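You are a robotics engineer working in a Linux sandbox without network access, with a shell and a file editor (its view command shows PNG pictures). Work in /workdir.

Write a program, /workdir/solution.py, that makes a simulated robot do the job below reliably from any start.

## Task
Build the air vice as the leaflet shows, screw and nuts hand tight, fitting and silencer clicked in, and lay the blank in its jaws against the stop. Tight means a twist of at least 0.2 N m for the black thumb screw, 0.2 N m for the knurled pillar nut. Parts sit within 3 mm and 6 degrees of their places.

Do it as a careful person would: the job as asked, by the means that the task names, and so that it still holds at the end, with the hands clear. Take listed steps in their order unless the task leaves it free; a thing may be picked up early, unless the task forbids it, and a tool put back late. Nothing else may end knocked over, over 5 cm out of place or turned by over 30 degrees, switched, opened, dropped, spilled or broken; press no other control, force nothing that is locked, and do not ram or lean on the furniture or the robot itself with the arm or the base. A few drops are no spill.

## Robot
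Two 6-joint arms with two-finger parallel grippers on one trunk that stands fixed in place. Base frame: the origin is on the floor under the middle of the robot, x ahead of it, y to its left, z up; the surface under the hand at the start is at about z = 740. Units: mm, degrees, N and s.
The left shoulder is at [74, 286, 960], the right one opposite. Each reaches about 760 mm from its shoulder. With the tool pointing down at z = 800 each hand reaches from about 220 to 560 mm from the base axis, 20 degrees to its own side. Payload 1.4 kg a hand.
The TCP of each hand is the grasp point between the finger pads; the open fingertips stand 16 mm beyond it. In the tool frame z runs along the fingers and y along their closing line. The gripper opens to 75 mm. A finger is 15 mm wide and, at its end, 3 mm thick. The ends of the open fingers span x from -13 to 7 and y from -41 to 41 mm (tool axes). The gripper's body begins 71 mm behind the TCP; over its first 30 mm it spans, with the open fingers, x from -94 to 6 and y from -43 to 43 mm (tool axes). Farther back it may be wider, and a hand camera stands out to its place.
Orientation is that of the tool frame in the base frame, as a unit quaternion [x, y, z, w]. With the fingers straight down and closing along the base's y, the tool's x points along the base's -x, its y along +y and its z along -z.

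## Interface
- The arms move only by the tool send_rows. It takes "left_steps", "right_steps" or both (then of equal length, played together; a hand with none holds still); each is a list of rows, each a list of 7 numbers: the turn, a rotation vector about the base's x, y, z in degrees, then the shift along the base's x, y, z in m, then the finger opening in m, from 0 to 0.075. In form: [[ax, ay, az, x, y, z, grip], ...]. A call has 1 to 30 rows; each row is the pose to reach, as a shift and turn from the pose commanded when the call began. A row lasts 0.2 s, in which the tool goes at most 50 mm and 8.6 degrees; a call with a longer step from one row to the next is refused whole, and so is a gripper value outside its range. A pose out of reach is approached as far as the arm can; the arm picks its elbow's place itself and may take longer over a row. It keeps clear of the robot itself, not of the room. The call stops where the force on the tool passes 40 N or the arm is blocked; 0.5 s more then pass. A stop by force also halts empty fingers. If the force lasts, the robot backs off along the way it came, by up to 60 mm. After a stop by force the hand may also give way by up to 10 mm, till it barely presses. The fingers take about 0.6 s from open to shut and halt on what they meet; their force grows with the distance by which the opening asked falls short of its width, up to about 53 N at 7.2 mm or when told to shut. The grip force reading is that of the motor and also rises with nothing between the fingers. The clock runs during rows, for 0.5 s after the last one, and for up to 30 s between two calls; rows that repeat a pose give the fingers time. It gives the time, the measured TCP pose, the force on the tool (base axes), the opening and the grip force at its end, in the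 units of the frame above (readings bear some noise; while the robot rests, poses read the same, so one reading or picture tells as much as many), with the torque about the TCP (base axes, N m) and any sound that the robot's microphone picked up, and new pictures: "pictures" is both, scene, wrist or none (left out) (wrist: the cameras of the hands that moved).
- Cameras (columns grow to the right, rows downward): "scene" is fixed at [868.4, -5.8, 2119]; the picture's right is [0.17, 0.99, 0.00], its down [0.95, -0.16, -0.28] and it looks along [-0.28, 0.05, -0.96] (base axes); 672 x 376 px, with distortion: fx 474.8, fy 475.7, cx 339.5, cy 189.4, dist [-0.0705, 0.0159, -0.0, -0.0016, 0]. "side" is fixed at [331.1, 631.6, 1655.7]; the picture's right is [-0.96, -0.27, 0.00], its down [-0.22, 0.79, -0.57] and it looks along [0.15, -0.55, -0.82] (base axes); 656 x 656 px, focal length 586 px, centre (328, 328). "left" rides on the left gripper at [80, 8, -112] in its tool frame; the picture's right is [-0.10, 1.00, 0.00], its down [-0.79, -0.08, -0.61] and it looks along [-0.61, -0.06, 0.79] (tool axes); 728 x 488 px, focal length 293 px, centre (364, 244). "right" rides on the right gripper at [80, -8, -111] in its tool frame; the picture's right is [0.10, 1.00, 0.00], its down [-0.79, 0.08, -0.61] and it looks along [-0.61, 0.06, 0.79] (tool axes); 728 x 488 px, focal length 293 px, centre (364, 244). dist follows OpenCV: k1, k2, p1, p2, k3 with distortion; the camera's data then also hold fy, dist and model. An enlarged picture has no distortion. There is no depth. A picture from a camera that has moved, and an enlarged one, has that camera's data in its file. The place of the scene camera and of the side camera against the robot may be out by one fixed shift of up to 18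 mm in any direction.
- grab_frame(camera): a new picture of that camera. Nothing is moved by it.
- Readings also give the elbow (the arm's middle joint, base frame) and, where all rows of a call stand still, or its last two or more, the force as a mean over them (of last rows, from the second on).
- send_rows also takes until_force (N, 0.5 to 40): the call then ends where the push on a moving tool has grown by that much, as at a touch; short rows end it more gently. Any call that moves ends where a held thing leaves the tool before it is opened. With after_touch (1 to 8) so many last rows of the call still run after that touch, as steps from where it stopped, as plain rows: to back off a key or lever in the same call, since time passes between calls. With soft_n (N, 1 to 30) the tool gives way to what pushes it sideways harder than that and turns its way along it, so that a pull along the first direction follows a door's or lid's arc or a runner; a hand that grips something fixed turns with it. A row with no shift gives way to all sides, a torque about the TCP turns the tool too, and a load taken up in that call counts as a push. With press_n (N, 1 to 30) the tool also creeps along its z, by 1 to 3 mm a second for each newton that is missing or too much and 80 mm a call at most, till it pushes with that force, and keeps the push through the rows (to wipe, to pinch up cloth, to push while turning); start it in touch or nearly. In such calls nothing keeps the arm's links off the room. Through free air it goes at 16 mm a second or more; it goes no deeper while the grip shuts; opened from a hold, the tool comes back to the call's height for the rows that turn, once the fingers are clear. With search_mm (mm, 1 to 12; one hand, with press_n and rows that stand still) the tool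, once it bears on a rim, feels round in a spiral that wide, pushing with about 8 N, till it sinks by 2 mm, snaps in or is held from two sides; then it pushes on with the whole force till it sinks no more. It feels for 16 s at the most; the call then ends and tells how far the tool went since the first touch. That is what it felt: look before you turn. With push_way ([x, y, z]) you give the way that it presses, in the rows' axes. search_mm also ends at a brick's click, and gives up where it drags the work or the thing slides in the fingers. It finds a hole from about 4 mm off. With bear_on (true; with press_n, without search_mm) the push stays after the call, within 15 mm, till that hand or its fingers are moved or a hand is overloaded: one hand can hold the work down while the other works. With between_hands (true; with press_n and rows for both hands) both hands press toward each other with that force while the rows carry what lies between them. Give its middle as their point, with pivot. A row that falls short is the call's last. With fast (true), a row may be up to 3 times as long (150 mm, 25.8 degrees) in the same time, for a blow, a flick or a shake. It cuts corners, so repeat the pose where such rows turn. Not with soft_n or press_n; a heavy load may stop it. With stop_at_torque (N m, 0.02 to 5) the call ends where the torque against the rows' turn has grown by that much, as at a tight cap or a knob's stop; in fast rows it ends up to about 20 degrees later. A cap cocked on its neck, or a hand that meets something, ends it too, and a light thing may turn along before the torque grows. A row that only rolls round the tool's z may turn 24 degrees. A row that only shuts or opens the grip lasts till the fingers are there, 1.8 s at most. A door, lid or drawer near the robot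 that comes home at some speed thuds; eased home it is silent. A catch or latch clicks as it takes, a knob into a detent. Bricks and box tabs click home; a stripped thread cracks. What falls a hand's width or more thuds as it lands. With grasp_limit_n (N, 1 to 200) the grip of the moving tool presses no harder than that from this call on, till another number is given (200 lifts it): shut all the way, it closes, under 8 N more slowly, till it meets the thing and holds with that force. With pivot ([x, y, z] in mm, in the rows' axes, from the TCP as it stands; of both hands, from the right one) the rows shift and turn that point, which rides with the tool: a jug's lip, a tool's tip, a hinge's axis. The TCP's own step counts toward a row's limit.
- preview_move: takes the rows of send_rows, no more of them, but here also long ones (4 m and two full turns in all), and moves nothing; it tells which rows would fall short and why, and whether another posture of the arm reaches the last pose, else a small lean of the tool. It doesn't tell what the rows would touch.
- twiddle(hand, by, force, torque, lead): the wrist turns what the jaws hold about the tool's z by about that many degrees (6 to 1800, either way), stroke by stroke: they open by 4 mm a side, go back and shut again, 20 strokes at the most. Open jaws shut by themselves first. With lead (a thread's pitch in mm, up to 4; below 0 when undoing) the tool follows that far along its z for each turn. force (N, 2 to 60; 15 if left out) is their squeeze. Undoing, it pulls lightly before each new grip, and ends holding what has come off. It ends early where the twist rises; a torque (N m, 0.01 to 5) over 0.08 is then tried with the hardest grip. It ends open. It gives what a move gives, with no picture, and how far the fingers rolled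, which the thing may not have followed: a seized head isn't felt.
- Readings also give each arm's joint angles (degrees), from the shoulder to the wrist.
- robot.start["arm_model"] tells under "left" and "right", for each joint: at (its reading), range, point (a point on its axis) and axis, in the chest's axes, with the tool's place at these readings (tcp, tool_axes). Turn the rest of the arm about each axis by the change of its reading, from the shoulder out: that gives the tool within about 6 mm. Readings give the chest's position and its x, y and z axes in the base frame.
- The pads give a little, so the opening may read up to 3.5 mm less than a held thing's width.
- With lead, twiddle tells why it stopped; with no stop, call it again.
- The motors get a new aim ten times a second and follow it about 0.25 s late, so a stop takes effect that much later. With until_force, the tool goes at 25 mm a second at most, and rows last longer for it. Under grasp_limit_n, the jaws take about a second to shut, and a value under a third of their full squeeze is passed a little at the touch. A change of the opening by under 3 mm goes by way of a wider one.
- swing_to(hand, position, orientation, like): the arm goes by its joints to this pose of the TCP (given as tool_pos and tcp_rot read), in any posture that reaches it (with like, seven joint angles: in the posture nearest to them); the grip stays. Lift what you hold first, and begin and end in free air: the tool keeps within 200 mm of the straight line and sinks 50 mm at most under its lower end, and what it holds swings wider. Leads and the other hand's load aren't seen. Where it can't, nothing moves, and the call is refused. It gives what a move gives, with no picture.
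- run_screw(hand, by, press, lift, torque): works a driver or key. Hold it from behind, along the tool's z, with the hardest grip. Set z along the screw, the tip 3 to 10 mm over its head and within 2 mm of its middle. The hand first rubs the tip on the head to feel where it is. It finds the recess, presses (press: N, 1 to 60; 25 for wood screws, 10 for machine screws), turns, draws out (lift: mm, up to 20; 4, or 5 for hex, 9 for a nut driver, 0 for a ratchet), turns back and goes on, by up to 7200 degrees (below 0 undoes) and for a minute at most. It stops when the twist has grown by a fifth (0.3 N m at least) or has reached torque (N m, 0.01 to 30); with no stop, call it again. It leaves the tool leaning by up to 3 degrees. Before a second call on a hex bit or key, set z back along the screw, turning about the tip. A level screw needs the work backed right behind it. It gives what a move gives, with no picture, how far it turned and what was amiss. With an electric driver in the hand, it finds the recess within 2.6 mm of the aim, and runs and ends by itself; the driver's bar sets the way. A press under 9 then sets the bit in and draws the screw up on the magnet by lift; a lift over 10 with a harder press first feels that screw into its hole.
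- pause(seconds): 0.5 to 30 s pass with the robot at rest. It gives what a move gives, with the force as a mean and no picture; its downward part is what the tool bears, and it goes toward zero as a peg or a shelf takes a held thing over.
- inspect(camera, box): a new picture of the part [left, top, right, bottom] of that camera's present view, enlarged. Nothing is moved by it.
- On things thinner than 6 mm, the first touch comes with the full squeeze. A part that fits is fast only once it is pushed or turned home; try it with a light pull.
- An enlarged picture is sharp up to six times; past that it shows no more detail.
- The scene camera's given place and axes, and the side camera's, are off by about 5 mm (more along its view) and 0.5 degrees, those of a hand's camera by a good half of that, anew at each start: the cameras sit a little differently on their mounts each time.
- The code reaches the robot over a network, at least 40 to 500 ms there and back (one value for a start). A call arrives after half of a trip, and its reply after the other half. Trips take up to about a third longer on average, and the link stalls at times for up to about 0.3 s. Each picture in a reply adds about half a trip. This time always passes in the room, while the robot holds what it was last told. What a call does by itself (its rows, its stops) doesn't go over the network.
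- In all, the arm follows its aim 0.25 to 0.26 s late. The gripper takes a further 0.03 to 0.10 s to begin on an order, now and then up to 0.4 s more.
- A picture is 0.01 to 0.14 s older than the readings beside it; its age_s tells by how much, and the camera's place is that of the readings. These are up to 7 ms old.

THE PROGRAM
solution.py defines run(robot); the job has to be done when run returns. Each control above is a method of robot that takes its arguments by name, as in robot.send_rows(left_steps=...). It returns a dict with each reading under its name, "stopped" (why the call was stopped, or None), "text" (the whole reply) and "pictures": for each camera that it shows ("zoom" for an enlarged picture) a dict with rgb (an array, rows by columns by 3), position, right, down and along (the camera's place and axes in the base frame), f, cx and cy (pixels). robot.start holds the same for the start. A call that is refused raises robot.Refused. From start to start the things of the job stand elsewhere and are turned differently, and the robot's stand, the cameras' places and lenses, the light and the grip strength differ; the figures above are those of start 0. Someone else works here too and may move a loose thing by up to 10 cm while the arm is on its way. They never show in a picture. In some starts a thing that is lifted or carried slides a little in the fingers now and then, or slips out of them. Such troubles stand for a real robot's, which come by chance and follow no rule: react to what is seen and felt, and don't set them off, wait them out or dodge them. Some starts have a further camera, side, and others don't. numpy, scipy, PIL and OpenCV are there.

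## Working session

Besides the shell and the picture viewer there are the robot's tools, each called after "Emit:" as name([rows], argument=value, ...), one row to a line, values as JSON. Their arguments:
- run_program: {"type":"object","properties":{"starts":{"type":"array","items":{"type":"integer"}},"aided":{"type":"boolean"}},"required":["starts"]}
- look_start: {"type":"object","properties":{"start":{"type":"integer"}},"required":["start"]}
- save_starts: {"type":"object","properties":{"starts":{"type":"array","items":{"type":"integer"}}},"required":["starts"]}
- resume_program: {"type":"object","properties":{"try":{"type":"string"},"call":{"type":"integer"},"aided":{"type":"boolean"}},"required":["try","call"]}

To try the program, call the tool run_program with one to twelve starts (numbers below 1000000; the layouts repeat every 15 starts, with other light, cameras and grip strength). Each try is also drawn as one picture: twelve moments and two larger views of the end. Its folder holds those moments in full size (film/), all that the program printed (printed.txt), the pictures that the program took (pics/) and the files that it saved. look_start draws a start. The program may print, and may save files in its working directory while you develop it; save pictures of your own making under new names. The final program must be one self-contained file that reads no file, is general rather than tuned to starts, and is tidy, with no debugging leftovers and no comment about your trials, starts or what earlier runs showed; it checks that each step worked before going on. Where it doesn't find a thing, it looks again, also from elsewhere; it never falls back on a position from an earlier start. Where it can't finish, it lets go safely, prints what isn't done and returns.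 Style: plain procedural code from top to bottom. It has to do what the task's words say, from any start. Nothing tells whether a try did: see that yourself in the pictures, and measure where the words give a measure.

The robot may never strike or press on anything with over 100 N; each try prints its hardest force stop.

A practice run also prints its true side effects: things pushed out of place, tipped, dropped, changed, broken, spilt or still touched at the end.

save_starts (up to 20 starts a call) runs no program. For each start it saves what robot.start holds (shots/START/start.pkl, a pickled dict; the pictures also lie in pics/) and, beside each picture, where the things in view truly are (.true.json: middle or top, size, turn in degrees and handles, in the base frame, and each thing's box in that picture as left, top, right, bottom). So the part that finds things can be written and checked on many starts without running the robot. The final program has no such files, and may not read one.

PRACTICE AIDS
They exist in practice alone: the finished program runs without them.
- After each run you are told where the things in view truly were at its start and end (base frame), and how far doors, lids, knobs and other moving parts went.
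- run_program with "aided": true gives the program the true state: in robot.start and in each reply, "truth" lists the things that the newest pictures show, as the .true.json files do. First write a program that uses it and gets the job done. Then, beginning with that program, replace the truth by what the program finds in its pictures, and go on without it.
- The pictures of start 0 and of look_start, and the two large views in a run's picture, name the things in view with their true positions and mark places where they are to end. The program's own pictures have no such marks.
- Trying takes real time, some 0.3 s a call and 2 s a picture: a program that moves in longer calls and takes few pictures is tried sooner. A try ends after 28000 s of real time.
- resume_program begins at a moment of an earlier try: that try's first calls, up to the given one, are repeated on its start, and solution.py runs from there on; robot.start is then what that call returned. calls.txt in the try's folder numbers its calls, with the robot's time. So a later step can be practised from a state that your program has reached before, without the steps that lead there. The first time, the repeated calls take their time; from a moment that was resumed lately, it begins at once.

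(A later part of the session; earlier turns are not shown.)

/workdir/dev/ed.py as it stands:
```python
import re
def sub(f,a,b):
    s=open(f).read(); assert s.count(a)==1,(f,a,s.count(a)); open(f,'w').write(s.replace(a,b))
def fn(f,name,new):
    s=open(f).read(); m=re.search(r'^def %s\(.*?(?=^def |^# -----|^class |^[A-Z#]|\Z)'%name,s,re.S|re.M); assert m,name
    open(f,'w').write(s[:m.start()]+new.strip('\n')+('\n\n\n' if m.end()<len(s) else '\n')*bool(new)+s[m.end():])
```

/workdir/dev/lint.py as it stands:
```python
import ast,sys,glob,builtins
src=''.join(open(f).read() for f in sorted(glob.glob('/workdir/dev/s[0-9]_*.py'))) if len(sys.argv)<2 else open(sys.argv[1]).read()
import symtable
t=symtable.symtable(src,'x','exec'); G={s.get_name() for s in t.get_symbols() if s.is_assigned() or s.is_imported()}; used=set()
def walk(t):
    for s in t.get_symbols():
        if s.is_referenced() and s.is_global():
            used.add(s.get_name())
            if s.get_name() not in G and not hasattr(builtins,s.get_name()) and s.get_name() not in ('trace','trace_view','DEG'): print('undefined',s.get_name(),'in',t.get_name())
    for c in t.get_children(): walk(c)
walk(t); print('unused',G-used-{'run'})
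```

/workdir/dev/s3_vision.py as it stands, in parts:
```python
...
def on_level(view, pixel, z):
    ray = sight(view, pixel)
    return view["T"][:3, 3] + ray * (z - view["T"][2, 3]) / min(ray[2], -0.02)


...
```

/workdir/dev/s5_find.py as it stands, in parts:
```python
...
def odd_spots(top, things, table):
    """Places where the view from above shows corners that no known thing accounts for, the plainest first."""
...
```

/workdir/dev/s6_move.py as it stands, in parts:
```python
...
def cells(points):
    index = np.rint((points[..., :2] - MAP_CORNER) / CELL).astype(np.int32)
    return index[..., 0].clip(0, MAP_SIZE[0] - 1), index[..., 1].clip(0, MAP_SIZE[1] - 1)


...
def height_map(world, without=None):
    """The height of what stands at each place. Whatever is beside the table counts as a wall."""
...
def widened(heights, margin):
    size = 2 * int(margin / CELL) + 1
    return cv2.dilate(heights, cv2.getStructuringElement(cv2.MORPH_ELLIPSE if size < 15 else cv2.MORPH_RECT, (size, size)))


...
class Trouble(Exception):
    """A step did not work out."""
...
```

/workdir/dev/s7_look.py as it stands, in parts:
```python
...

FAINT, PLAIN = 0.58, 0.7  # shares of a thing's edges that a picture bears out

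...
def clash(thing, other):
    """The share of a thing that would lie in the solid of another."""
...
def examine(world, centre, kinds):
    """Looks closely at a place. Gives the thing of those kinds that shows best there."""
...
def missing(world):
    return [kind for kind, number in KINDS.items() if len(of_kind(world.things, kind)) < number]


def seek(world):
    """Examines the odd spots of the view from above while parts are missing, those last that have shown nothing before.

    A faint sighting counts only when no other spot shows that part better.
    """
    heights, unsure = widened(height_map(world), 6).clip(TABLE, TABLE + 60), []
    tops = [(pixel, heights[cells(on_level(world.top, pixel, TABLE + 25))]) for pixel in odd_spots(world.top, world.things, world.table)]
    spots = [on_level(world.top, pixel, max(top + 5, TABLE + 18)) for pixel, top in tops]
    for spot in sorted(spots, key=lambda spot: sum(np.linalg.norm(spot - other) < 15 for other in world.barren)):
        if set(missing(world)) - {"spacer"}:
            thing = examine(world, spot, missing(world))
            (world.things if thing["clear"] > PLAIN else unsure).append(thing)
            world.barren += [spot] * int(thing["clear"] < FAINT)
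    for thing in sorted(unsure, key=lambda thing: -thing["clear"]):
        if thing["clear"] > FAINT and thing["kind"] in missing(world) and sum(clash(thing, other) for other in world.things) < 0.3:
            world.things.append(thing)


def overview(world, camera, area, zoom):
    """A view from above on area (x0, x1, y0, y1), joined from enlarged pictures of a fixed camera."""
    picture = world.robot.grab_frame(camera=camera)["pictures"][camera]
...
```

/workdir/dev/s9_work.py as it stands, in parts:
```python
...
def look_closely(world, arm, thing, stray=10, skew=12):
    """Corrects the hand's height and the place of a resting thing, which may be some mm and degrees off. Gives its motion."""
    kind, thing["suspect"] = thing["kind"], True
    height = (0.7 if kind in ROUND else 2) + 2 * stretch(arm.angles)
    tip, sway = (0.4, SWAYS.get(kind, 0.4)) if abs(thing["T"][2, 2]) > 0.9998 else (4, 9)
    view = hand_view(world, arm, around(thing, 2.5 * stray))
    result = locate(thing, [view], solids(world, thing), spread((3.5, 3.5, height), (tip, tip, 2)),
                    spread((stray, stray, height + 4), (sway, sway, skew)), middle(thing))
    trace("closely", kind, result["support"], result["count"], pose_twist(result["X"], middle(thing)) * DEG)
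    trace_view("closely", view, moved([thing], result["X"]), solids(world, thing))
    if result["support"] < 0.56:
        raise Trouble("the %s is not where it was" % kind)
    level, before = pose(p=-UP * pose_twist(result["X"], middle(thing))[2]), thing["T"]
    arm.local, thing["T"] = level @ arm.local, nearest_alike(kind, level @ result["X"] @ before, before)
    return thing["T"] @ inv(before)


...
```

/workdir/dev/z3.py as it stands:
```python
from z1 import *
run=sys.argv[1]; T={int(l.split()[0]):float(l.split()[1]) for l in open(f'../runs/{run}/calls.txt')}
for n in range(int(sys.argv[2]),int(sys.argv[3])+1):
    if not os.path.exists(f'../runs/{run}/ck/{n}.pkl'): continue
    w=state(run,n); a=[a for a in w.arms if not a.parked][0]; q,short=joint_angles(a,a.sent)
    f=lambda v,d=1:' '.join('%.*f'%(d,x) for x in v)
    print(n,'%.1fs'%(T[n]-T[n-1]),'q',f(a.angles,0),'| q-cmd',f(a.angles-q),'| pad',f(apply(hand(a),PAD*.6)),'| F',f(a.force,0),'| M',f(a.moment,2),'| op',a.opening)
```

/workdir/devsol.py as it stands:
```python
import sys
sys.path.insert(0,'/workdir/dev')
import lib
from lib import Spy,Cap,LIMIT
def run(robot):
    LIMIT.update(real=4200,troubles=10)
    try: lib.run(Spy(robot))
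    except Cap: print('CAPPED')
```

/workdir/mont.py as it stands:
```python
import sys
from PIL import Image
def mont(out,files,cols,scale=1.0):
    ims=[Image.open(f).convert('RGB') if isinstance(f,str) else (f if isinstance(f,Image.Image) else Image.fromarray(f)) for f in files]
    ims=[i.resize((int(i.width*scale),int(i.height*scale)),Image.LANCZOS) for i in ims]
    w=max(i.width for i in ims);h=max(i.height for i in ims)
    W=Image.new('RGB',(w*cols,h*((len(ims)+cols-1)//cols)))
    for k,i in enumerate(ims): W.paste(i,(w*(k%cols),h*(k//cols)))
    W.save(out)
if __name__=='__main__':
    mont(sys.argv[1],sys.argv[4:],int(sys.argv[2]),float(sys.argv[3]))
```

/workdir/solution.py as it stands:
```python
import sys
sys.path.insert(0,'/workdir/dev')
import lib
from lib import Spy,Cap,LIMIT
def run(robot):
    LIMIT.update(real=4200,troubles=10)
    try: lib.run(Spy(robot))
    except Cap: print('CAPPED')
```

View /workdir/v/m.png

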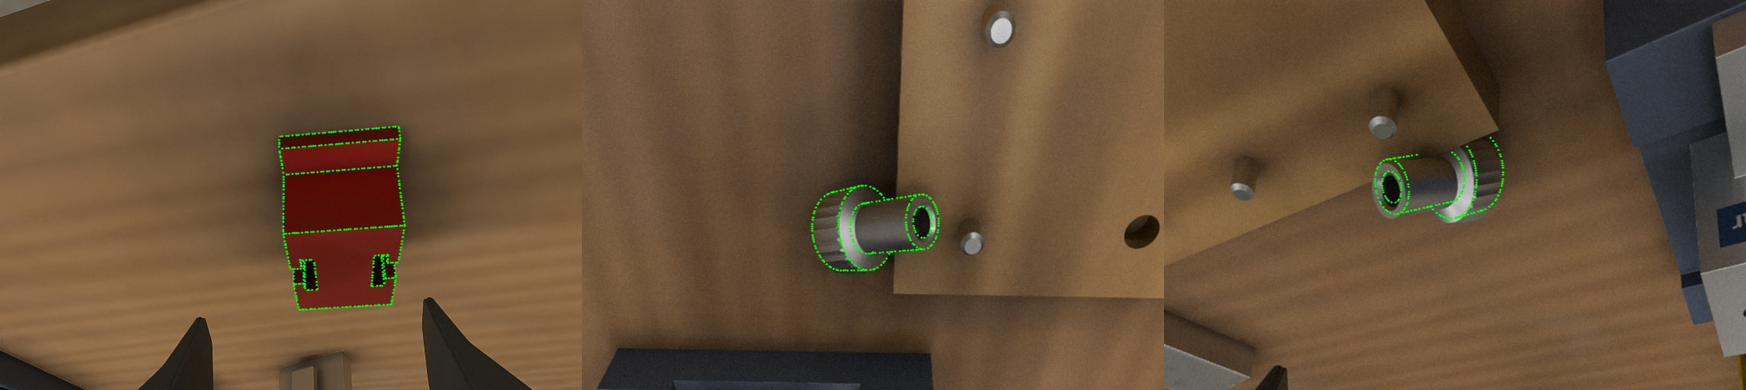

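View /workdir/v/m2.png

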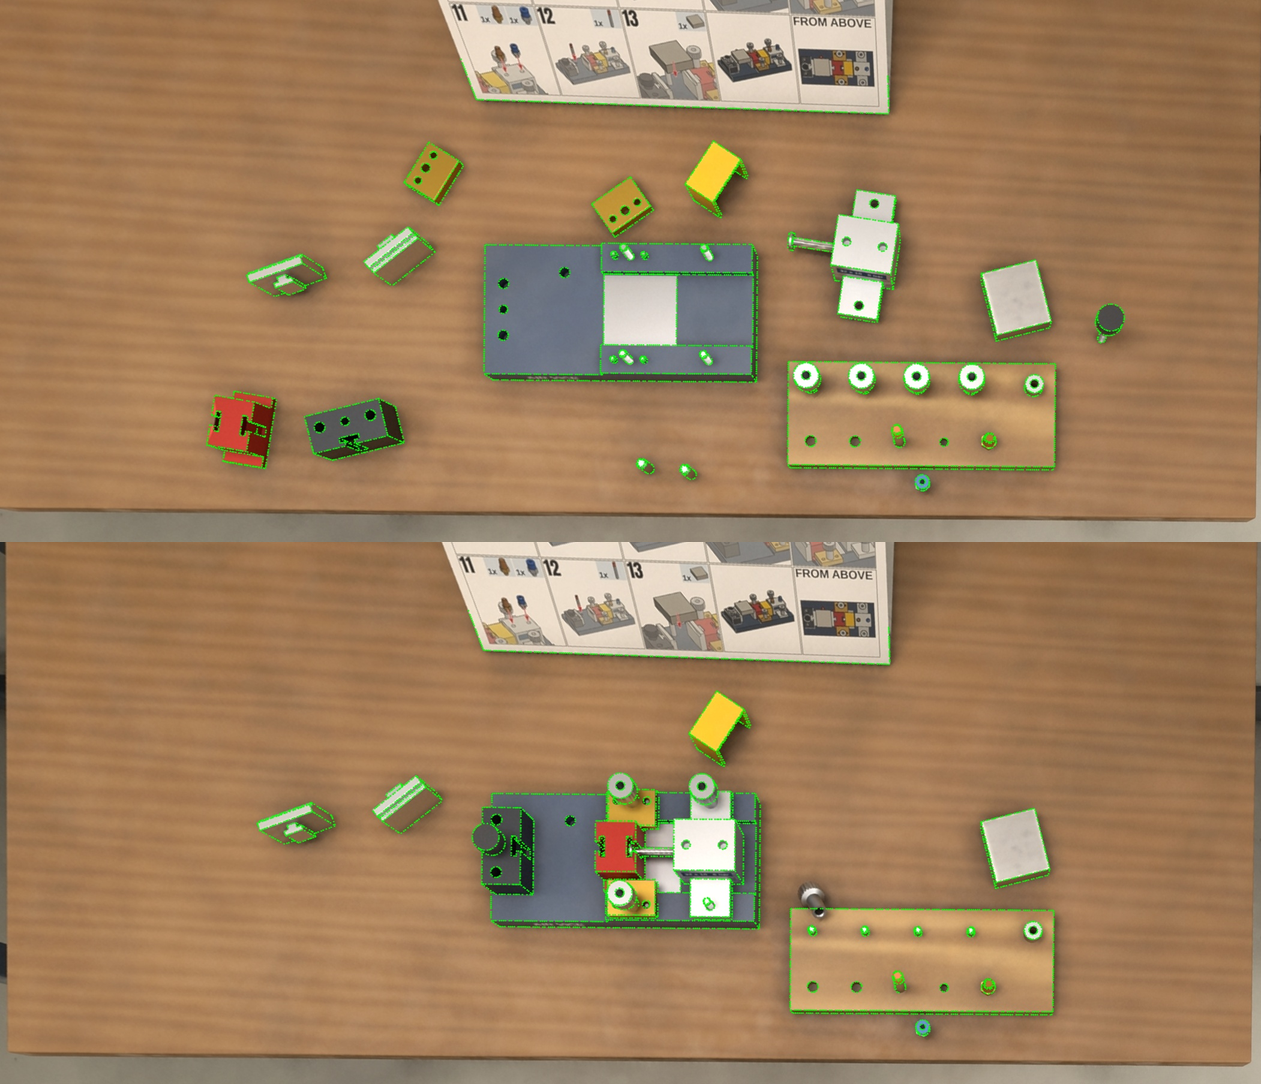

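```bash
cd /workdir; W=150 dev/G 048_start52 440 452 | cut -c1-150; W=150 dev/G 048_start52 789 830 alight | cut -c1-150; cd dev; cat z2.py; sed -n '/^def fit/,/^def search/p' s3_vision.py; sed -n '/^def odd_spots/,$p' s5_find.py; grep -n "nut" s2_shapes.py
```

```text
440 alight [0.1 0.8 -0.3 -0.1 0.1 -0.] J3 66 True
441 closely nut 0.81 213 [-1.34 -3.35 0.68 -0.48 0.27 0.07]
442 alight [0.1 0.1 0.7 0.1 -0.1 0.2] J3 68 False
443 gripped 24.80 [-0.5 0.02 -0.64 -0.25 -0.06 -0.02]
444 site True 0.59 [608. 11. 785.] gap 9
445 STOPPED stopped in row 11 (left hand): the held thing left the tool; the commanded pose is now the measured one
445 TROUBLE stopped in row 11 (left hand): the held thing left the tool; the commanded pose is now the measured one
789 examine ['nut'] [695. -539. 758.] nut 0.30 [700. -523. 777.] 154.90
789 plan nut right pick 8.39 direct 2000.00 0.19 via 9.00 tilt 22.27 J3 35.11
791 closely nut 0.64 218 [3.58 2.75 -0.98 0.23 1.28 0.31]
793 gripped 24.10 [-0.03 -0.63 -1.88 -0.41 -1.16 -0.39]
794 site False 9.04 [417. 82. 747.] gap 9
797 held nut 0.60 268 [-1.46 1.28 0.54 -0.91 -0.86 -0.76]
798 peck 0 [-1.2 -0.2 0.4] early 0
800 plan nut left pick 0.33 direct 0.27 0.19 via 1000.00 tilt 48.31 J3 103.88
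805 closely nut 0.86 173 [1.19 -3.34 0.8 1.31 1.93 -2.27]
807 gripped 24.40 [0.66 1.57 0.5 -0.06 -0.02 -0.07]
808 site True 0.27 [504. 12. 785.] gap 9
811 vice 0.81 252 [0.13 -0.07 0. 0. -0. 0.03]
812 bearings left 0.87 673 [1.13 0.21 -1.66 0.46 -0.15 0.07] [-0.77 5.26 1.9 -0.44 -0.49 -1.04 -4.88 -0.6 3.15 0.39]
812 held nut 0.99 156 [0.86 -0.38 -0.4 1.52 1.47 1.]
813 peck 0 [-0.8 -0.3 4.3] early 0
814 bear 1 0.00 [0.7 0.4 -0.2] [-2.9 3. 0.]
814 height -0.32 of 5.80
818 vice 0.81 210 [0.07 0.04 0. 0. -0. -0.01]
819 bearings left 0.89 701 [1.26 0.23 -0.99 0.33 -0.01 0.04] [-0.72 4.89 1.94 -0.4 -0.5 -0.98 -4.9 -0.6 3.19 0.39]
819 HOME? nut 0.98 161 [0.13 0.5 0.77 0.13 -0.31 0.05]
819 stroke left 125 tilt 30.00 34.00 7.50
821 vice 0.85 111 [-0.33 -0.2 0. -0. -0. 0.08]
822 bearings left 0.86 364 [0.2 -0.26 -0.55 0.12 -0.04 -0.09] [-0.71 4.8 1.9 -0.4 -0.5 -0.98 -4.89 -0.6 3.2 0.39]
824 turned 125 0.02 [0.5 -1.2 -0.2] 24.80 [-5.1 2.1 0.6]
825 left 7.07 True
828 turned 125 0.08 [-0. -2.9 2.7] 25.20 [-2.3 1.1 2.8]
829 left 6.63 True
from z1 import *
# re-runs identify for the examine lines of runs
for run in sys.argv[1:]:
    run,_,upto=run.partition(':')
    calls=[int(l.split()[0]) for l in open(f'../runs/{run}/calls.txt') if l.split()[-1] in ('inspect','grab_frame')]
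    for l in open(f'../runs/{run}/log.txt'):
        m=re.match(r"\[(\d+) .*?\] examine (\[.*?\]) \[(.*?)\] (\w+) (\S+) \[(.*?)\] (\S+)",l)
        if not m or upto and int(m[1])>int(upto): continue
        n=int(m[1]); views=[]
        for k in calls[calls.index(n)-1:calls.index(n)+1]:
            w=state(run,k); arm=[a for a in w.arms if not a.parked][0]; views.append(load_view(run,k,hand(arm)@arm.camera))
        t=time.time(); th=identify(views,w.things,eval(m[2]),np.array(m[3].split(),float))
        print(run[-2:],n,m[4],m[5],m[6],'->',th['kind'],'%.2f'%th['clear'],middle(th).round(),round(lean(th['T'])),'%.0fs'%(time.time()-t))
def fit(things, views, blockers, prior, pivot, reach, start=np.eye(4), most=500):
    """Finds the motion X of the things, taken as one body, that lays their edges on the pictures'.

    prior is X's covariance about pivot, reach how far off (mm) start may be. Gives X, what the
    pictures alone know of it, the share of the edges that were found and their number.
    """
    X, stiffness = start, np.linalg.inv(prior)
    scales = [view["f"] / np.linalg.norm(apply(X, pivot) - view["T"][:3, 3]) for view in views]
    stages = int(np.clip(np.ceil(np.log2(reach * max(scales) / 2)), 1, 5))
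    for stage in range(stages + 1):
        if stage in (0, stages - 1):
            seen = [visible_edges(view, moved(things, X), blockers, most=most) for view in views]
            seen_at = X
        data = []
        for view, scale, (points, directions, doubts) in zip(views, scales, seen):
            if len(points) > 3:
                since = X @ inv(seen_at)
                width = 2.0 if stage == stages else max(reach * scale / 2 ** stage, 2.5)
                at, normals = edge_normals(view, apply(since, points), directions @ since[:3, :3].T)
                slack = doubts * view["f"] / project(view, points)[1]
                data.append((view, apply(inv(seen_at), points), at, normals, np.hypot(width / 2, slack), slack,
                             *edges_across(view, at, normals, width + min(2 * slack.max(), 5))))
        for _ in range(4):
            known, pull, found, count = np.zeros((6, 6)), np.zeros(6), 0.0, 0
            for view, points, at, normals, width, slack, offsets, strength in data:
                points = apply(X, points)
                now, depth = project(view, points)
                miss = offsets - ((now - at) * normals).sum(1)[:, None]
                weights = strength * np.exp(-0.5 * (miss / width[:, None]) ** 2)
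                total = weights.sum(1)
                error = (weights ** 2 * miss).sum(1) / ((weights ** 2).sum(1) + 1e-12)
                push = np.c_[normals * view["f"], -((now - view["c"]) * normals).sum(1)] / depth[:, None]
                push = push @ view["T"][:3, :3].T
                J = np.c_[push, np.cross(points - apply(X, pivot), push)]
                trust = total ** 2 / (total ** 2 + 0.08) / (0.6 * width ** 3 + 12 * slack ** 2)
                known += J.T @ (J * trust[:, None])
                pull += J.T @ (trust * error)
                found += np.minimum(weights.max(1) * 1.4, 1).sum()
                count += len(points)
            twist = np.linalg.solve(known + stiffness, pull - stiffness @ pose_twist(X, pivot))
            X = twist_pose(twist, apply(X, pivot)) @ X
    twist = pose_twist(X, pivot)
    odd = max(twist @ stiffness @ twist - 16, 0)
    return dict(X=X, known=known, support=found / max(count, 1) - 0.006 * odd, count=count)


def edge_maps(view, level):
    """Eight maps (0 to 255) of how clearly an edge of each direction runs close by each pixel."""
    if ("edges", level) not in view["cache"]:
        image = halved(view, level).astype(np.float32)
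        image = cv2.GaussianBlur(image, (0, 0), 0.7) - 0.9 * cv2.GaussianBlur(image, (0, 0), 2.2)
        gx, gy = cv2.Sobel(image, -1, 1, 0), cv2.Sobel(image, -1, 0, 1)
        xx, yy, xy = (cv2.transform(g, np.ones((1, 3))) for g in (gx * gx, gy * gy, gx * gy))
        energy = np.hypot(xx - yy, 2 * xy) + 1e-6
        clear = energy / (energy + (3.2 * view_grain(view) / 1.6 ** level + 7) ** 2)
        clear *= energy > 0.25 * cv2.dilate(energy, np.ones((5, 5), np.uint8))
        cosine, sine = (xx - yy) / energy, 2 * xy / energy
        maps = []
        for angle in np.arange(8) * np.pi / 4:
            match = np.clip((cosine * float(np.cos(angle)) + sine * float(np.sin(angle)) - 0.55) * 3, 0, 1)
            near = cv2.GaussianBlur(cv2.dilate(match * clear, np.ones((3, 3), np.uint8)), (0, 0), 1.0)
            maps.append(np.clip(near - 0.6 * cv2.blur(near, (21, 21)), 0, 1) * 255)
        view["cache"]["edges", level] = np.array(maps, np.uint8)
    return view["cache"]["edges", level]


def edge_scores(view, points, directions, level, reach):
    """How well the edge points match the picture for each shift (in pixels of that level)."""
    stride = len(points) // 200 + 1
    at, normals = edge_normals(view, points[::stride], directions[::stride])
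    channels = np.rint(np.arctan2(normals[:, 1], normals[:, 0]) * 8 / np.pi).astype(int) % 8
    maps, total = edge_maps(view, level), np.zeros((2 * reach + 1,) * 2, np.uint16)
    for channel, (u, v) in zip(channels, np.rint(at / 2 ** level - reach).astype(int).tolist()):
        u0, u1, v0, v1 = max(u, 0), min(u + len(total), maps.shape[2]), max(v, 0), min(v + len(total), maps.shape[1])
        if u0 < u1 and v0 < v1:
            total[v0 - v:v1 - v, u0 - u:u1 - u] += maps[channel, v0:v1, u0:u1]
    return total / (255 * len(at))


def search(things, views, blockers, prior, pivot, tries, level=1):
def odd_spots(top, things, table):
    """Places where the view from above shows corners that no known thing accounts for, the plainest first."""
    image = cv2.GaussianBlur(np.log(halved(top, 1) + 25), (0, 0), 0.8)
    mask = cv2.erode(paint(np.zeros(image.shape[:2], np.uint8), project(top, table)[0] / 2, 1), np.ones((9, 33)))
    mask &= cv2.erode(unexplained(top, of_kind(things, "leaflet")), np.ones((15, 15)))
    for pixel in project(top, visible_edges(top, things, [], 2.0, 99999)[0])[0] / 2:
        cv2.circle(mask, np.rint(pixel).astype(int), 3, 0, -1)
    gx, gy = (np.tanh(2 * cv2.Sobel(image, -1, *way)) * mask[..., None] for way in ((1, 0), (0, 1)))
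    xx, yy, xy = (cv2.GaussianBlur(g.mean(2), (0, 0), 7) for g in (gx * gx, gy * gy, gx * gy))
    odd, spots = xx + yy - np.hypot(xx - yy, 2 * xy), []
    while odd.max() > 0.1 and len(spots) < 8:
        blobs = cv2.connectedComponents(np.uint8(odd > 0.35 * odd.max()))[1]
        blob = blobs == blobs.flat[odd.argmax()]
        spots.append(2.0 * np.argwhere(blob).mean(0)[::-1])
        odd[cv2.dilate(np.uint8(blob), np.ones((15, 15))) > 0] = 0
    return spots


def of_kind(things, kind):
    return [thing for thing in things if thing["kind"] == kind]
42:    nut=shape(lathes=[upright(0, 0, [(7.5, 0), (7.5, 23.8), (12.6, 23.8), (12.25, 37)])],
58:ROUND = ("dowel", "screw", "nut", "spacer", "silencer", "fitting", "pin")
```

```bash
cd /workdir/dev; python3 - <<'E'
import re,glob,numpy as np
for f in sorted(glob.glob('../runs/04[678]_*/log.txt')):
    A=[]
    for l in open(f):
        m=re.match(r'\[(\d+) .*?\] alight \[(.*?)\] J3 (\d+) (\w+)',l)
        if m: A.append((int(m[1]),np.array(m[2].split(),float)[:3],int(m[3]),m[4]=='True'))
    out=[]
    for a,b in zip(A,A[1:]):
        if a[3] and np.linalg.norm(a[1])>4: out.append('%d J%d %s>%s(+%d)'%(a[0],a[2],a[1].round().astype(int),b[1].round().astype(int),b[0]-a[0]))
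    print(f.split('/')[2],sum(a[3] for a in A),'; '.join(out))
E
python3 z3.py 048_start52 168 173; sed -n 168,174p ../runs/048_start52/calls.txt
```

```text
046_start16 77 315 J52 [-2 -3 -6]>[1 1 5](+2); 339 J55 [-4  3 -5]>[ 0  0 -1](+4); 351 J70 [ 3 -1  4]>[ 1 -1  0](+2)
046_start19 136 344 J62 [-5 -2 -7]>[0 0 0](+4); 922 J32 [ 1 -1  4]>[ 0  0 -2](+2); 971 J26 [-1  1 -6]>[-2  0  1](+2); 976 J92 [1 0 6]>[ 2 -2  4](+2)
046_start25 77 113 J61 [-3  0 -3]>[ 0  0 -1](+4); 302 J60 [-4  0 -5]>[ 0 -1  0](+2); 308 J39 [4 2 6]>[1 1 1](+2); 313 J47 [-4 -2 -8]>[1 0 0](+4); 568 J54 [-3  0 -3]>[0 0 0](+4)
046_start26 95 141 J54 [-1  0 -4]>[3 0 0](+5); 787 J152 [11  2 15]>[0 1 3](+2); 793 J64 [-3  0  3]>[0 0 1](+2)
047_start18 72 235 J37 [-2 -1 -5]>[0 1 3](+2); 242 J53 [1 0 6]>[1 0 0](+2); 277 J114 [-4  0 -4]>[-1  0  0](+2); 289 J52 [ 0 -2 -5]>[ 2 -1  3](+4)
047_start20 68 98 J63 [-1 -1 -5]>[ 0 -2  2](+4)
047_start27 78 247 J35 [3 0 8]>[ 0  0 -5](+2); 254 J31 [-11   3 -26]>[0 1 2](+20); 281 J35 [ -9   2 -20]>[4 0 2](+2); 286 J113 [ 7 -1  9]>[ 2 -3  4](+2); 316 J48 [-4 -2 -5]>[0 1 0](+4); 350 J71 [2 0 4]>[ 1  0 -1](+3); 618 J65 [-1 -2 -4]>[0 0 0](+4)
047_start37 72 246 J69 [-4  1 -3]>[0 1 0](+4); 294 J66 [-4 -2 -4]>[-1 -1  0](+4); 314 J61 [-2  1 -3]>[-1  0  1](+4); 436 J65 [-3 -1 -3]>[0 0 0](+4)
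048_start15 77 302 J60 [-3  0 -5]>[0 0 0](+4)
048_start28 73 282 J74 [-3  1 -2]>[0 1 0](+4)
048_start52 112 124 J38 [ 3 -2  5]>[-2  2 -3](+3); 170 J111 [-6 -4 -6]>[7 4 7](+2); 290 J67 [-5 -2 -5]>[ 0 -2  0](+4); 503 J65 [-3 -1 -3]>[ 0 -1  0](+4); 719 J39 [3 3 6]>[-3 -2 -6](+2); 721 J50 [-3 -2 -6]>[ 0 -2 -2](+2)
048_start64 72 344 J61 [-4 -2 -7]>[-1  0  0](+4)
168 0.9s q -10 65 41 69 2 10 | q-cmd -0.0 0.2 -0.4 0.5 -0.5 -0.7 | pad 558.7 221.2 811.1 | F -6 1 -1 | M 0.05 -0.02 0.05 | op 43.7
169 2.0s q -10 69 26 81 2 10 | q-cmd -0.1 3.0 -3.4 2.2 -0.0 0.0 | pad 557.5 221.6 839.0 | F 12 -2 1 | M 0.02 0.09 0.00 | op 43.7
170 7.8s q 30 28 112 22 19 32 | q-cmd -0.1 0.5 1.0 0.4 -0.0 -0.0 | pad 432.8 483.9 809.7 | F -4 -2 -1 | M 0.01 0.00 -0.01 | op 74.7
172 4.1s q 31 35 111 13 19 33 | q-cmd -0.1 -0.2 -0.9 0.5 -0.0 -0.1 | pad 451.4 497.8 766.3 | F -1 -2 -0 | M 0.02 -0.03 0.03 | op 57.7
173 2.9s q 15 2 102 76 -1 -1 | q-cmd 0.1 1.9 -1.5 0.0 0.4 0.6 | pad 312.0 376.0 979.6 | F 0 1 -3 | M -0.06 -0.06 -0.04 | op 57.7
168 380.8 s send_rows
169 382.8 s send_rows
170 390.6 s send_rows
171 390.7 s inspect
172 394.8 s send_rows
173 397.7 s send_rows
174 399.3 s swing_to
```

```bash
cd /workdir/dev; python3 - <<'E'
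from ed import *
fn('s7_look.py','seek','''def seek(world):
    """Examines the odd spots of the view from above while parts are missing, those last that have shown little before.

    A faint sighting counts only when no other spot shows that part better, and a dim one not at the first look.
    """
    heights, unsure = widened(height_map(world), 6).clip(TABLE, TABLE + 60), []
    tops = [(pixel, heights[cells(on_level(world.top, pixel, TABLE + 25))]) for pixel in odd_spots(world.top, world.things, world.table)]
    spots = [on_level(world.top, pixel, max(top + 5, TABLE + 18)) for pixel, top in tops]
    visits = [sum(np.linalg.norm(spot - other) < 15 for other in world.barren) for spot in spots]
    for i in np.argsort(visits, kind="stable"):
        if set(missing(world)) - {"spacer"}:
            thing = examine(world, spots[i], missing(world))
            if thing["clear"] > (DIM if visits[i] else FAINT):
                (world.things if thing["clear"] > PLAIN else unsure).append(thing)
            if thing["clear"] < FAINT:
                world.barren.append(spots[i])
    for thing in sorted(unsure, key=lambda thing: -thing["clear"]):
        if thing["kind"] in missing(world) and sum(clash(thing, other) for other in world.things) < 0.3:
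            world.things.append(thing)
''')
sub('s7_look.py','FAINT, PLAIN = 0.58, 0.7','DIM, FAINT, PLAIN = 0.5, 0.58, 0.7')
sub('s9_work.py','''    if result["support"] < 0.56:
        raise Trouble("the %s is not where it was" % kind)''','''    if result["support"] < min(0.56, thing.get("clear", 1) - 0.04):
        raise Trouble("the %s is not where it was" % kind)''')
E
python3 lint.py; cd ..; cp devsol.py solution.py
```

```text
unused {'PLATE'}
```

Emit:
run_program(starts=[79,21,23,32])

```text
start 79: the program ran to its end; ended at 2774 s after 1003 calls; force stops 0; side effects: none; picture: runs/049_start79/film.png
truly, at the start (base frame, mm): short dowel pin middle [442.0, 180.0, 755.0], turned -12.0 degrees; short dowel pin middle [412.0, -280.0, 755.0], turned 172.0 degrees; fixed jaw middle [452.0, 259.0, 756.0], turned -88.0 degrees; sliding jaw middle [544.0, 388.0, 756.0], turned 28.0 degrees; keeper strip middle [715.0, 261.0, 745.0], turned -96.0 degrees; stepped soft jaw middle [578.0, 296.0, 760.0], turned 76.0 degrees; keeper strip middle [775.0, 366.0, 745.0], turned -97.0 degrees; stepped soft jaw middle [480.0, 537.0, 760.0], turned -108.0 degrees; air cylinder middle [673.0, -136.0, 761.0], turned -62.0 degrees; rod guard middle [753.0, 59.0, 758.0], turned -149.0 degrees; orange tipped stop pin middle [457.0, -183.0, 777.0], turned -90.0 degrees; trial blank middle [651.0, -322.0, 750.0], turned -144.0 degrees; black thumb screw middle [572.0, -314.0, 773.0], turned -153.0 degrees; knurled pillar nut middle [453.0, -96.0, 774.0], turned -46.0 degrees; knurled pillar nut middle [496.0, -155.0, 774.0], turned -90.0 degrees; knurled pillar nut middle [457.0, -224.0, 774.0], turned -147.0 degrees
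truly, at the end (base frame, mm): short dowel pin middle [611.0, 216.0, 763.0], turned -72.0 degrees; short dowel pin middle [559.0, 216.0, 763.0], turned -178.0 degrees; fixed jaw middle [585.0, 210.0, 778.0], turned -90.0 degrees; sliding jaw middle [585.0, 97.0, 778.0], turned 91.0 degrees; keeper strip middle [630.0, 87.0, 773.0], turned -90.0 degrees; stepped soft jaw middle [584.0, 119.0, 782.0], turned 90.0 degrees; keeper strip middle [539.0, 87.0, 773.0], turned 90.0 degrees; stepped soft jaw middle [585.0, 190.0, 782.0], turned -90.0 degrees; air cylinder middle [585.0, 32.0, 783.0], turned -90.0 degrees; rod guard middle [585.0, 59.0, 780.0], turned 88.0 degrees; orange tipped stop pin middle [623.0, 155.0, 781.0], turned -89.0 degrees; trial blank middle [584.0, 155.0, 807.0], turned -180.0 degrees; black thumb screw middle [585.0, 216.0, 785.0], turned 167.0 degrees; knurled pillar nut middle [637.0, 87.0, 797.0], turned -17.0 degrees; knurled pillar nut middle [637.0, 8.0, 797.0], turned -90.0 degrees; knurled pillar nut middle [533.0, 8.0, 797.0], turned 106.0 degrees
The vice is built and the blank is in its jaws.

start 21: the program ran to its end; ended at 2324 s after 941 calls; force stops 0; side effects: none; picture: runs/049_start21/film.png
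truly, at the start (base frame, mm): short dowel pin middle [693.0, -14.0, 755.0], turned 126.0 degrees; short dowel pin middle [559.0, -388.0, 755.0], turned 71.0 degrees; fixed jaw middle [460.0, 374.0, 756.0], turned 179.0 degrees; sliding jaw middle [393.0, 405.0, 756.0], turned 159.0 degrees; keeper strip middle [661.0, 347.0, 745.0], turned -167.0 degrees; stepped soft jaw middle [587.0, 414.0, 760.0], turned 8.0 degrees; keeper strip middle [388.0, 215.0, 745.0], turned 13.0 degrees; stepped soft jaw middle [478.0, 475.0, 760.0], turned -43.0 degrees; air cylinder middle [582.0, -100.0, 761.0], turned -88.0 degrees; rod guard middle [496.0, -344.0, 758.0], turned 64.0 degrees; orange tipped stop pin middle [407.0, -133.0, 777.0], turned -90.0 degrees; trial blank middle [782.0, -186.0, 750.0], turned -99.0 degrees; black thumb screw middle [564.0, -272.0, 773.0], turned 61.0 degrees; knurled pillar nut middle [463.0, -43.0, 774.0], turned -90.0 degrees; knurled pillar nut middle [463.0, -97.0, 774.0], turned -90.0 degrees; knurled pillar nut middle [463.0, -151.0, 774.0], turned -90.0 degrees
truly, at the end (base frame, mm): short dowel pin middle [509.0, 266.0, 763.0], turned 146.0 degrees; short dowel pin middle [561.0, 266.0, 763.0], turned 112.0 degrees; fixed jaw middle [535.0, 261.0, 778.0], turned -90.0 degrees; sliding jaw middle [535.0, 146.0, 778.0], turned -90.0 degrees; keeper strip middle [490.0, 137.0, 773.0], turned 90.0 degrees; stepped soft jaw middle [535.0, 168.0, 782.0], turned 91.0 degrees; keeper strip middle [580.0, 137.0, 773.0], turned -90.0 degrees; stepped soft jaw middle [535.0, 240.0, 782.0], turned -90.0 degrees; air cylinder middle [534.0, 82.0, 783.0], turned -90.0 degrees; rod guard middle [533.0, 109.0, 780.0], turned 89.0 degrees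; orange tipped stop pin middle [573.0, 205.0, 781.0], turned -40.0 degrees; trial blank middle [535.0, 205.0, 807.0], turned -180.0 degrees; black thumb screw middle [535.0, 266.0, 785.0], turned -99.0 degrees; knurled pillar nut middle [587.0, 137.0, 797.0], turned -113.0 degrees; knurled pillar nut middle [587.0, 58.0, 797.0], turned -58.0 degrees; knurled pillar nut middle [483.0, 58.0, 797.0], turned -177.0 degrees
While fitting the air cylinder: the blank is not where it was.
While fitting the air cylinder: the blank is not where it was.
While fitting the air cylinder: the blank is not where it was.
The vice is built and the blank is in its jaws.

start 23: the program ran to its end; ended at 2112 s after 812 calls; force stops 0; side effects: none; picture: runs/049_start23/film.png
truly, at the start (base frame, mm): short dowel pin middle [425.0, 197.0, 755.0], turned 72.0 degrees; short dowel pin middle [385.0, 93.0, 755.0], turned 159.0 degrees; fixed jaw middle [492.0, 394.0, 756.0], turned 151.0 degrees; sliding jaw middle [394.0, 434.0, 756.0], turned 47.0 degrees; keeper strip middle [652.0, 467.0, 745.0], turned -65.0 degrees; stepped soft jaw middle [574.0, 365.0, 760.0], turned 164.0 degrees; keeper strip middle [723.0, 120.0, 745.0], turned -11.0 degrees; stepped soft jaw middle [532.0, 522.0, 760.0], turned 162.0 degrees; air cylinder middle [621.0, -79.0, 761.0], turned -24.0 degrees; rod guard middle [625.0, -233.0, 758.0], turned -46.0 degrees; orange tipped stop pin middle [407.0, -133.0, 777.0], turned -90.0 degrees; trial blank middle [749.0, -219.0, 750.0], turned 6.0 degrees; black thumb screw middle [510.0, -334.0, 773.0], turned -42.0 degrees; knurled pillar nut middle [467.0, -5.0, 767.0], turned -75.0 degrees; knurled pillar nut middle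 [472.0, -64.0, 774.0], turned 3.0 degrees; knurled pillar nut middle [455.0, -125.0, 774.0], turned 144.0 degrees
truly, at the end (base frame, mm): short dowel pin middle [561.0, 266.0, 763.0], turned 81.0 degrees; short dowel pin middle [509.0, 266.0, 763.0], turned 49.0 degrees; fixed jaw middle [535.0, 261.0, 778.0], turned -90.0 degrees; sliding jaw middle [535.0, 148.0, 778.0], turned 90.0 degrees; keeper strip middle [580.0, 137.0, 773.0], turned -90.0 degrees; stepped soft jaw middle [535.0, 240.0, 782.0], turned -90.0 degrees; keeper strip middle [490.0, 137.0, 773.0], turned 89.0 degrees; stepped soft jaw middle [534.0, 170.0, 782.0], turned 90.0 degrees; air cylinder middle [535.0, 83.0, 783.0], turned -90.0 degrees; rod guard middle [536.0, 109.0, 780.0], turned -90.0 degrees; orange tipped stop pin middle [573.0, 205.0, 781.0], turned -100.0 degrees; trial blank middle [535.0, 205.0, 807.0], turned 0.0 degrees; black thumb screw middle [535.0, 266.0, 785.0], turned 138.0 degrees; knurled pillar nut middle [587.0, 137.0, 797.0], turned 138.0 degrees; knurled pillar nut middle [483.0, 137.0, 797.0], turned -100.0 degrees; knurled pillar nut middle [587.0, 58.0, 797.0], turned 131.0 degrees
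While fitting the air cylinder: stopped in row 5 (right hand): the held thing left the tool; the commanded pose is now the measured one.
The vice is built and the blank is in its jaws.

start 32: the program ran to its end; ended at 1572 s after 638 calls; force stops 0; side effects: none; picture: runs/049_start32/film.png
truly, at the start (base frame, mm): short dowel pin middle [583.0, -138.0, 755.0], turned 79.0 degrees; short dowel pin middle [401.0, -551.0, 755.0], turned 47.0 degrees; fixed jaw middle [260.0, -12.0, 756.0], turned 8.0 degrees; sliding jaw middle [256.0, 146.0, 756.0], turned 86.0 degrees; keeper strip middle [300.0, 241.0, 745.0], turned 149.0 degrees; stepped soft jaw middle [342.0, 168.0, 760.0], turned -51.0 degrees; keeper strip middle [489.0, 72.0, 745.0], turned -6.0 degrees; stepped soft jaw middle [403.0, 270.0, 760.0], turned 177.0 degrees; air cylinder middle [435.0, -310.0, 761.0], turned -85.0 degrees; rod guard middle [547.0, -370.0, 758.0], turned -25.0 degrees; orange tipped stop pin middle [257.0, -383.0, 777.0], turned -90.0 degrees; trial blank middle [566.0, -456.0, 750.0], turned -83.0 degrees; black thumb screw middle [290.0, -616.0, 773.0], turned 104.0 degrees; knurled pillar nut middle [299.0, -297.0, 774.0], turned 4.0 degrees; knurled pillar nut middle [313.0, -347.0, 774.0], turned -90.0 degrees; knurled pillar nut middle [300.0, -424.0, 774.0], turned 101.0 degrees
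truly, at the end (base frame, mm): short dowel pin middle [359.0, 16.0, 763.0], turned 128.0 degrees; short dowel pin middle [411.0, 16.0, 763.0], turned -12.0 degrees; fixed jaw middle [385.0, 11.0, 778.0], turned -90.0 degrees; sliding jaw middle [385.0, -103.0, 778.0], turned 91.0 degrees; keeper strip middle [340.0, -113.0, 773.0], turned 90.0 degrees; stepped soft jaw middle [385.0, -10.0, 782.0], turned -90.0 degrees; keeper strip middle [430.0, -113.0, 773.0], turned -90.0 degrees; stepped soft jaw middle [385.0, -81.0, 782.0], turned 91.0 degrees; air cylinder middle [385.0, -168.0, 783.0], turned -90.0 degrees; rod guard middle [384.0, -144.0, 780.0], turned 90.0 degrees; orange tipped stop pin middle [422.0, -45.0, 781.0], turned 0.0 degrees; trial blank middle [385.0, -45.0, 807.0], turned 0.0 degrees; black thumb screw middle [385.0, 16.0, 785.0], turned 52.0 degrees; knurled pillar nut middle [333.0, -192.0, 797.0], turned 27.0 degrees; knurled pillar nut middle [437.0, -192.0, 797.0], turned -57.0 degrees; knurled pillar nut middle [437.0, -113.0, 797.0], turned 154.0 degrees
The vice is built and the blank is in its jaws.
```

```bash
cd /workdir; dev/S 049_start79 049_start21 049_start23 049_start32 | cut -c1-420; grep -E "blank|gone|again" runs/049_start21/log.txt | sed -E 's/^\[([0-9]+) [^]]*\]/\1/' | cut -c1-150 | head -40
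```

```text
== 049_start79
56 dowel;73 dowel;90 fixed;216 screw;232 slider;265 keeper;301 keeper;345 cylinder;489 nut;626 nut;733 nut;842 nut;859 soft;882 soft;909 guard;930 silencer;948 fitting;968 pin;1001 blank;
== 049_start21
74 dowel;112 dowel;129 fixed;208 screw;225 slider;252 keeper;280 keeper;300 T blank is not where it was;321 T blank is not where it was;342 T blank is not where it was;390 cylinder;490 nut;612 nut;682 nut;754 nut;770 soft;797 soft;845 guard;864 silencer;906 fitting;923 pin;939 blank;
== 049_start23
56 dowel;73 dowel;102 fixed;181 screw;197 slider;214 keeper;251 keeper;277 T r held thing left tool; comm;327 cylinder;431 nut;541 nut;616 nut;683 nut;700 soft;720 soft;737 guard;758 silencer;777 fitting;794 pin;810 blank;
== 049_start32
65 dowel;82 dowel;99 fixed;163 screw;211 slider;228 keeper;248 keeper;270 cylinder;332 nut;393 nut;453 nut;513 nut;532 soft;549 soft;572 guard;588 silencer;604 fitting;620 pin;636 blank;
280 plan blank right rough pick 13.35 direct 2002.00 1.32 via 6.74 tilt 50.43 J3 37.33
293 nudge blank right -6.35 [-53.   9.   0.] [  8.  83.  47. -21. -15. -82.] 65.00 [37. -6. 10.]
295 closely blank 0.79 212 [ 6.41 -0.67 -3.07 -0.13  0.1  -0.26]
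300 closely blank 0.30 214 [11.83 -3.84  1.59  0.28  0.41  0.44]
300 TROUBLE the blank is not where it was
313 gone blank 0.28 [ 756. -191.  749.]
313 plan blank right rough pick 10.69 direct 2002.00 1.32 via 6.74 tilt 50.42 J3 38.66
313 nudge blank right -3.73 [-53.   9.   0.] [  8.  82.  48. -21. -15. -82.] 65.00 [37. -6.  9.]
316 closely blank 0.78 213 [ 5.71 -1.48 -2.75 -0.2   0.09 -0.25]
321 closely blank 0.41 208 [17.95 -5.71  3.01 -0.45 -0.4  -2.46]
321 TROUBLE the blank is not where it was
334 gone blank 0.33 [ 753. -192.  749.]
334 plan blank right rough pick 8.29 direct 2002.00 1.32 via 6.74 tilt 50.44 J3 45.61
334 nudge blank right -9.70 [-59.  12.   0.] [  8.  81.  48. -15.  11.  97.] 60.00 [42. -9.  8.]
337 closely blank 0.75 270 [ 5.46 -2.58 -3.85 -0.1   0.   -0.16]
342 closely blank 0.36 220 [12.26 -4.48  2.2  -0.07  0.28 -0.8 ]
342 TROUBLE the blank is not where it was
355 gone blank 0.32 [ 739. -190.  749.]
355 plan blank right rough pick 7.11 direct 2002.00 1.32 via 6.74 tilt 50.45 J3 50.32
355 nudge blank right -11.67 [-66.  14.   0.] [  8.  82.  48. -16.  11.  97.] 60.00 [ 49. -11.   4.]
358 closely blank 0.76 283 [ 5.59 -2.44 -3.5  -0.11  0.02 -0.12]
363 closely blank 0.76 288 [-13.08   2.43   2.19   0.22   0.8   -2.14]
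363 plan blank right  pick 1.50 direct 2002.00 1.32 via 6.74 tilt 49.63 J3 61.46
365 closely blank 0.96 258 [ 2.4   0.58 -2.38 -0.44 -0.8  -0.03]
370 held blank 0.95 324 [-0.06  0.37 -0.05 -0.56  0.15 -0.4 ]
923 plan blank left  pick 0.06 direct 1.32 1.32 via 1000.00 tilt 20.00 J3 88.64
925 closely blank 0.80 227 [ 1.23  2.34  1.06 -0.4  -0.   -0.48]
932 held blank 0.99 329 [ 1.15  0.01 -1.23  0.46  0.53  0.37]
939 HOME? blank 0.95 325 [ 0.04  0.52 -0.93  0.22  0.09  0.26]
939 DONE blank
```

```bash
cd /workdir; W=150 dev/G 049_start21 293 300;  W=150 dev/G 049_start21 314 321; W=150 dev/G 049_start21 335 342;  W=150 dev/G 049_start21 356 363; python3 mont.py v/m.png 2 0.8 runs/049_start21/o/0295* runs/049_start21/o/0300* runs/049_start21/o/0316* runs/049_start21/o/0358*; cd dev; python3 z3.py 049_start21 294 299
```

```text
293 nudge blank right -6.35 [-53. 9. 0.] [8. 83. 47. -21. -15. -82.] 65.00 [37. -6. 10.]
294 alight [1.4 -0.1 2.2 0.1 0. 0.2] J3 50 True
295 closely blank 0.79 212 [6.41 -0.67 -3.07 -0.13 0.1 -0.26]
296 alight [1. -0.7 -0.3 -0.1 0. 0.3] J3 40 False
297 nudged [-49.03 8.18 4.33] [5.3 0.8 -3.1]
300 closely blank 0.30 214 [11.83 -3.84 1.59 0.28 0.41 0.44]
300 TROUBLE the blank is not where it was
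315 alight [0.8 -0. 1.2 -0. 0. -0.] J3 51 True
316 closely blank 0.78 213 [5.71 -1.48 -2.75 -0.2 0.09 -0.25]
317 alight [0.8 -0.4 -0.9 0.1 -0.5 -0.1] J3 42 False
318 nudged [-50.62 8.13 3.68] [-0.5 -0.1 0.3]
321 closely blank 0.41 208 [17.95 -5.71 3.01 -0.45 -0.4 -2.46]
321 TROUBLE the blank is not where it was
336 alight [-0.1 0.2 -0.8 0.1 -0. 0.] J3 50 True
337 closely blank 0.75 270 [5.46 -2.58 -3.85 -0.1 0. -0.16]
338 alight [-0.6 0. 0.1 -0. 0.3 0.1] J3 43 False
339 nudged [-55.73 11.29 4.35] [-0.1 0. -1.6]
342 closely blank 0.36 220 [12.26 -4.48 2.2 -0.07 0.28 -0.8]
342 TROUBLE the blank is not where it was
357 alight [-0.2 0.4 -1.3 -0.2 0.1 0.3] J3 50 True
358 closely blank 0.76 283 [5.59 -2.44 -3.5 -0.11 0.02 -0.12]
359 alight [-0.6 0.3 -0. -0.1 0.1 0.2] J3 42 False
360 nudged [-64.41 10.2 0.71] [-0.5 -1. 2.1]
363 closely blank 0.76 288 [-13.08 2.43 2.19 0.22 0.8 -2.14]
363 plan blank right pick 1.50 direct 2002.00 1.32 via 6.74 tilt 49.63 J3 61.46
294 14.4s q 8 77 49 -17 -15 -82 | q-cmd -0.1 -0.1 -1.0 0.9 -0.3 -0.0 | pad 813.5 -205.3 804.9 | F 7 1 0 | M 0.00 0.06 0.03 | op 0.0
296 4.0s q 8 86 40 -17 -15 -82 | q-cmd -0.2 0.2 -1.2 0.9 -0.3 -0.3 | pad 819.5 -206.7 762.9 | F 7 0 -0 | M -0.02 0.14 -0.01 | op 0.0
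297 3.2s q 10 72 71 -37 -13 -81 | q-cmd -0.2 0.4 -0.7 -1.6 -0.2 0.0 | pad 769.5 -197.8 767.7 | F 5 1 -3 | M -0.01 -0.03 -0.06 | op 0.0
298 0.8s q 10 72 71 -37 -13 -81 | q-cmd -0.1 -0.1 -0.2 0.1 -0.0 -0.0 | pad 769.5 -198.1 767.5 | F 4 0 0 | M 0.01 0.06 -0.02 | op 0.0
299 2.4s q 10 65 75 -32 -13 -81 | q-cmd -0.0 0.7 0.4 0.1 -0.0 -0.0 | pad 765.4 -198.8 804.5 | F 1 -0 -2 | M -0.04 0.03 0.02 | op 0.0
```

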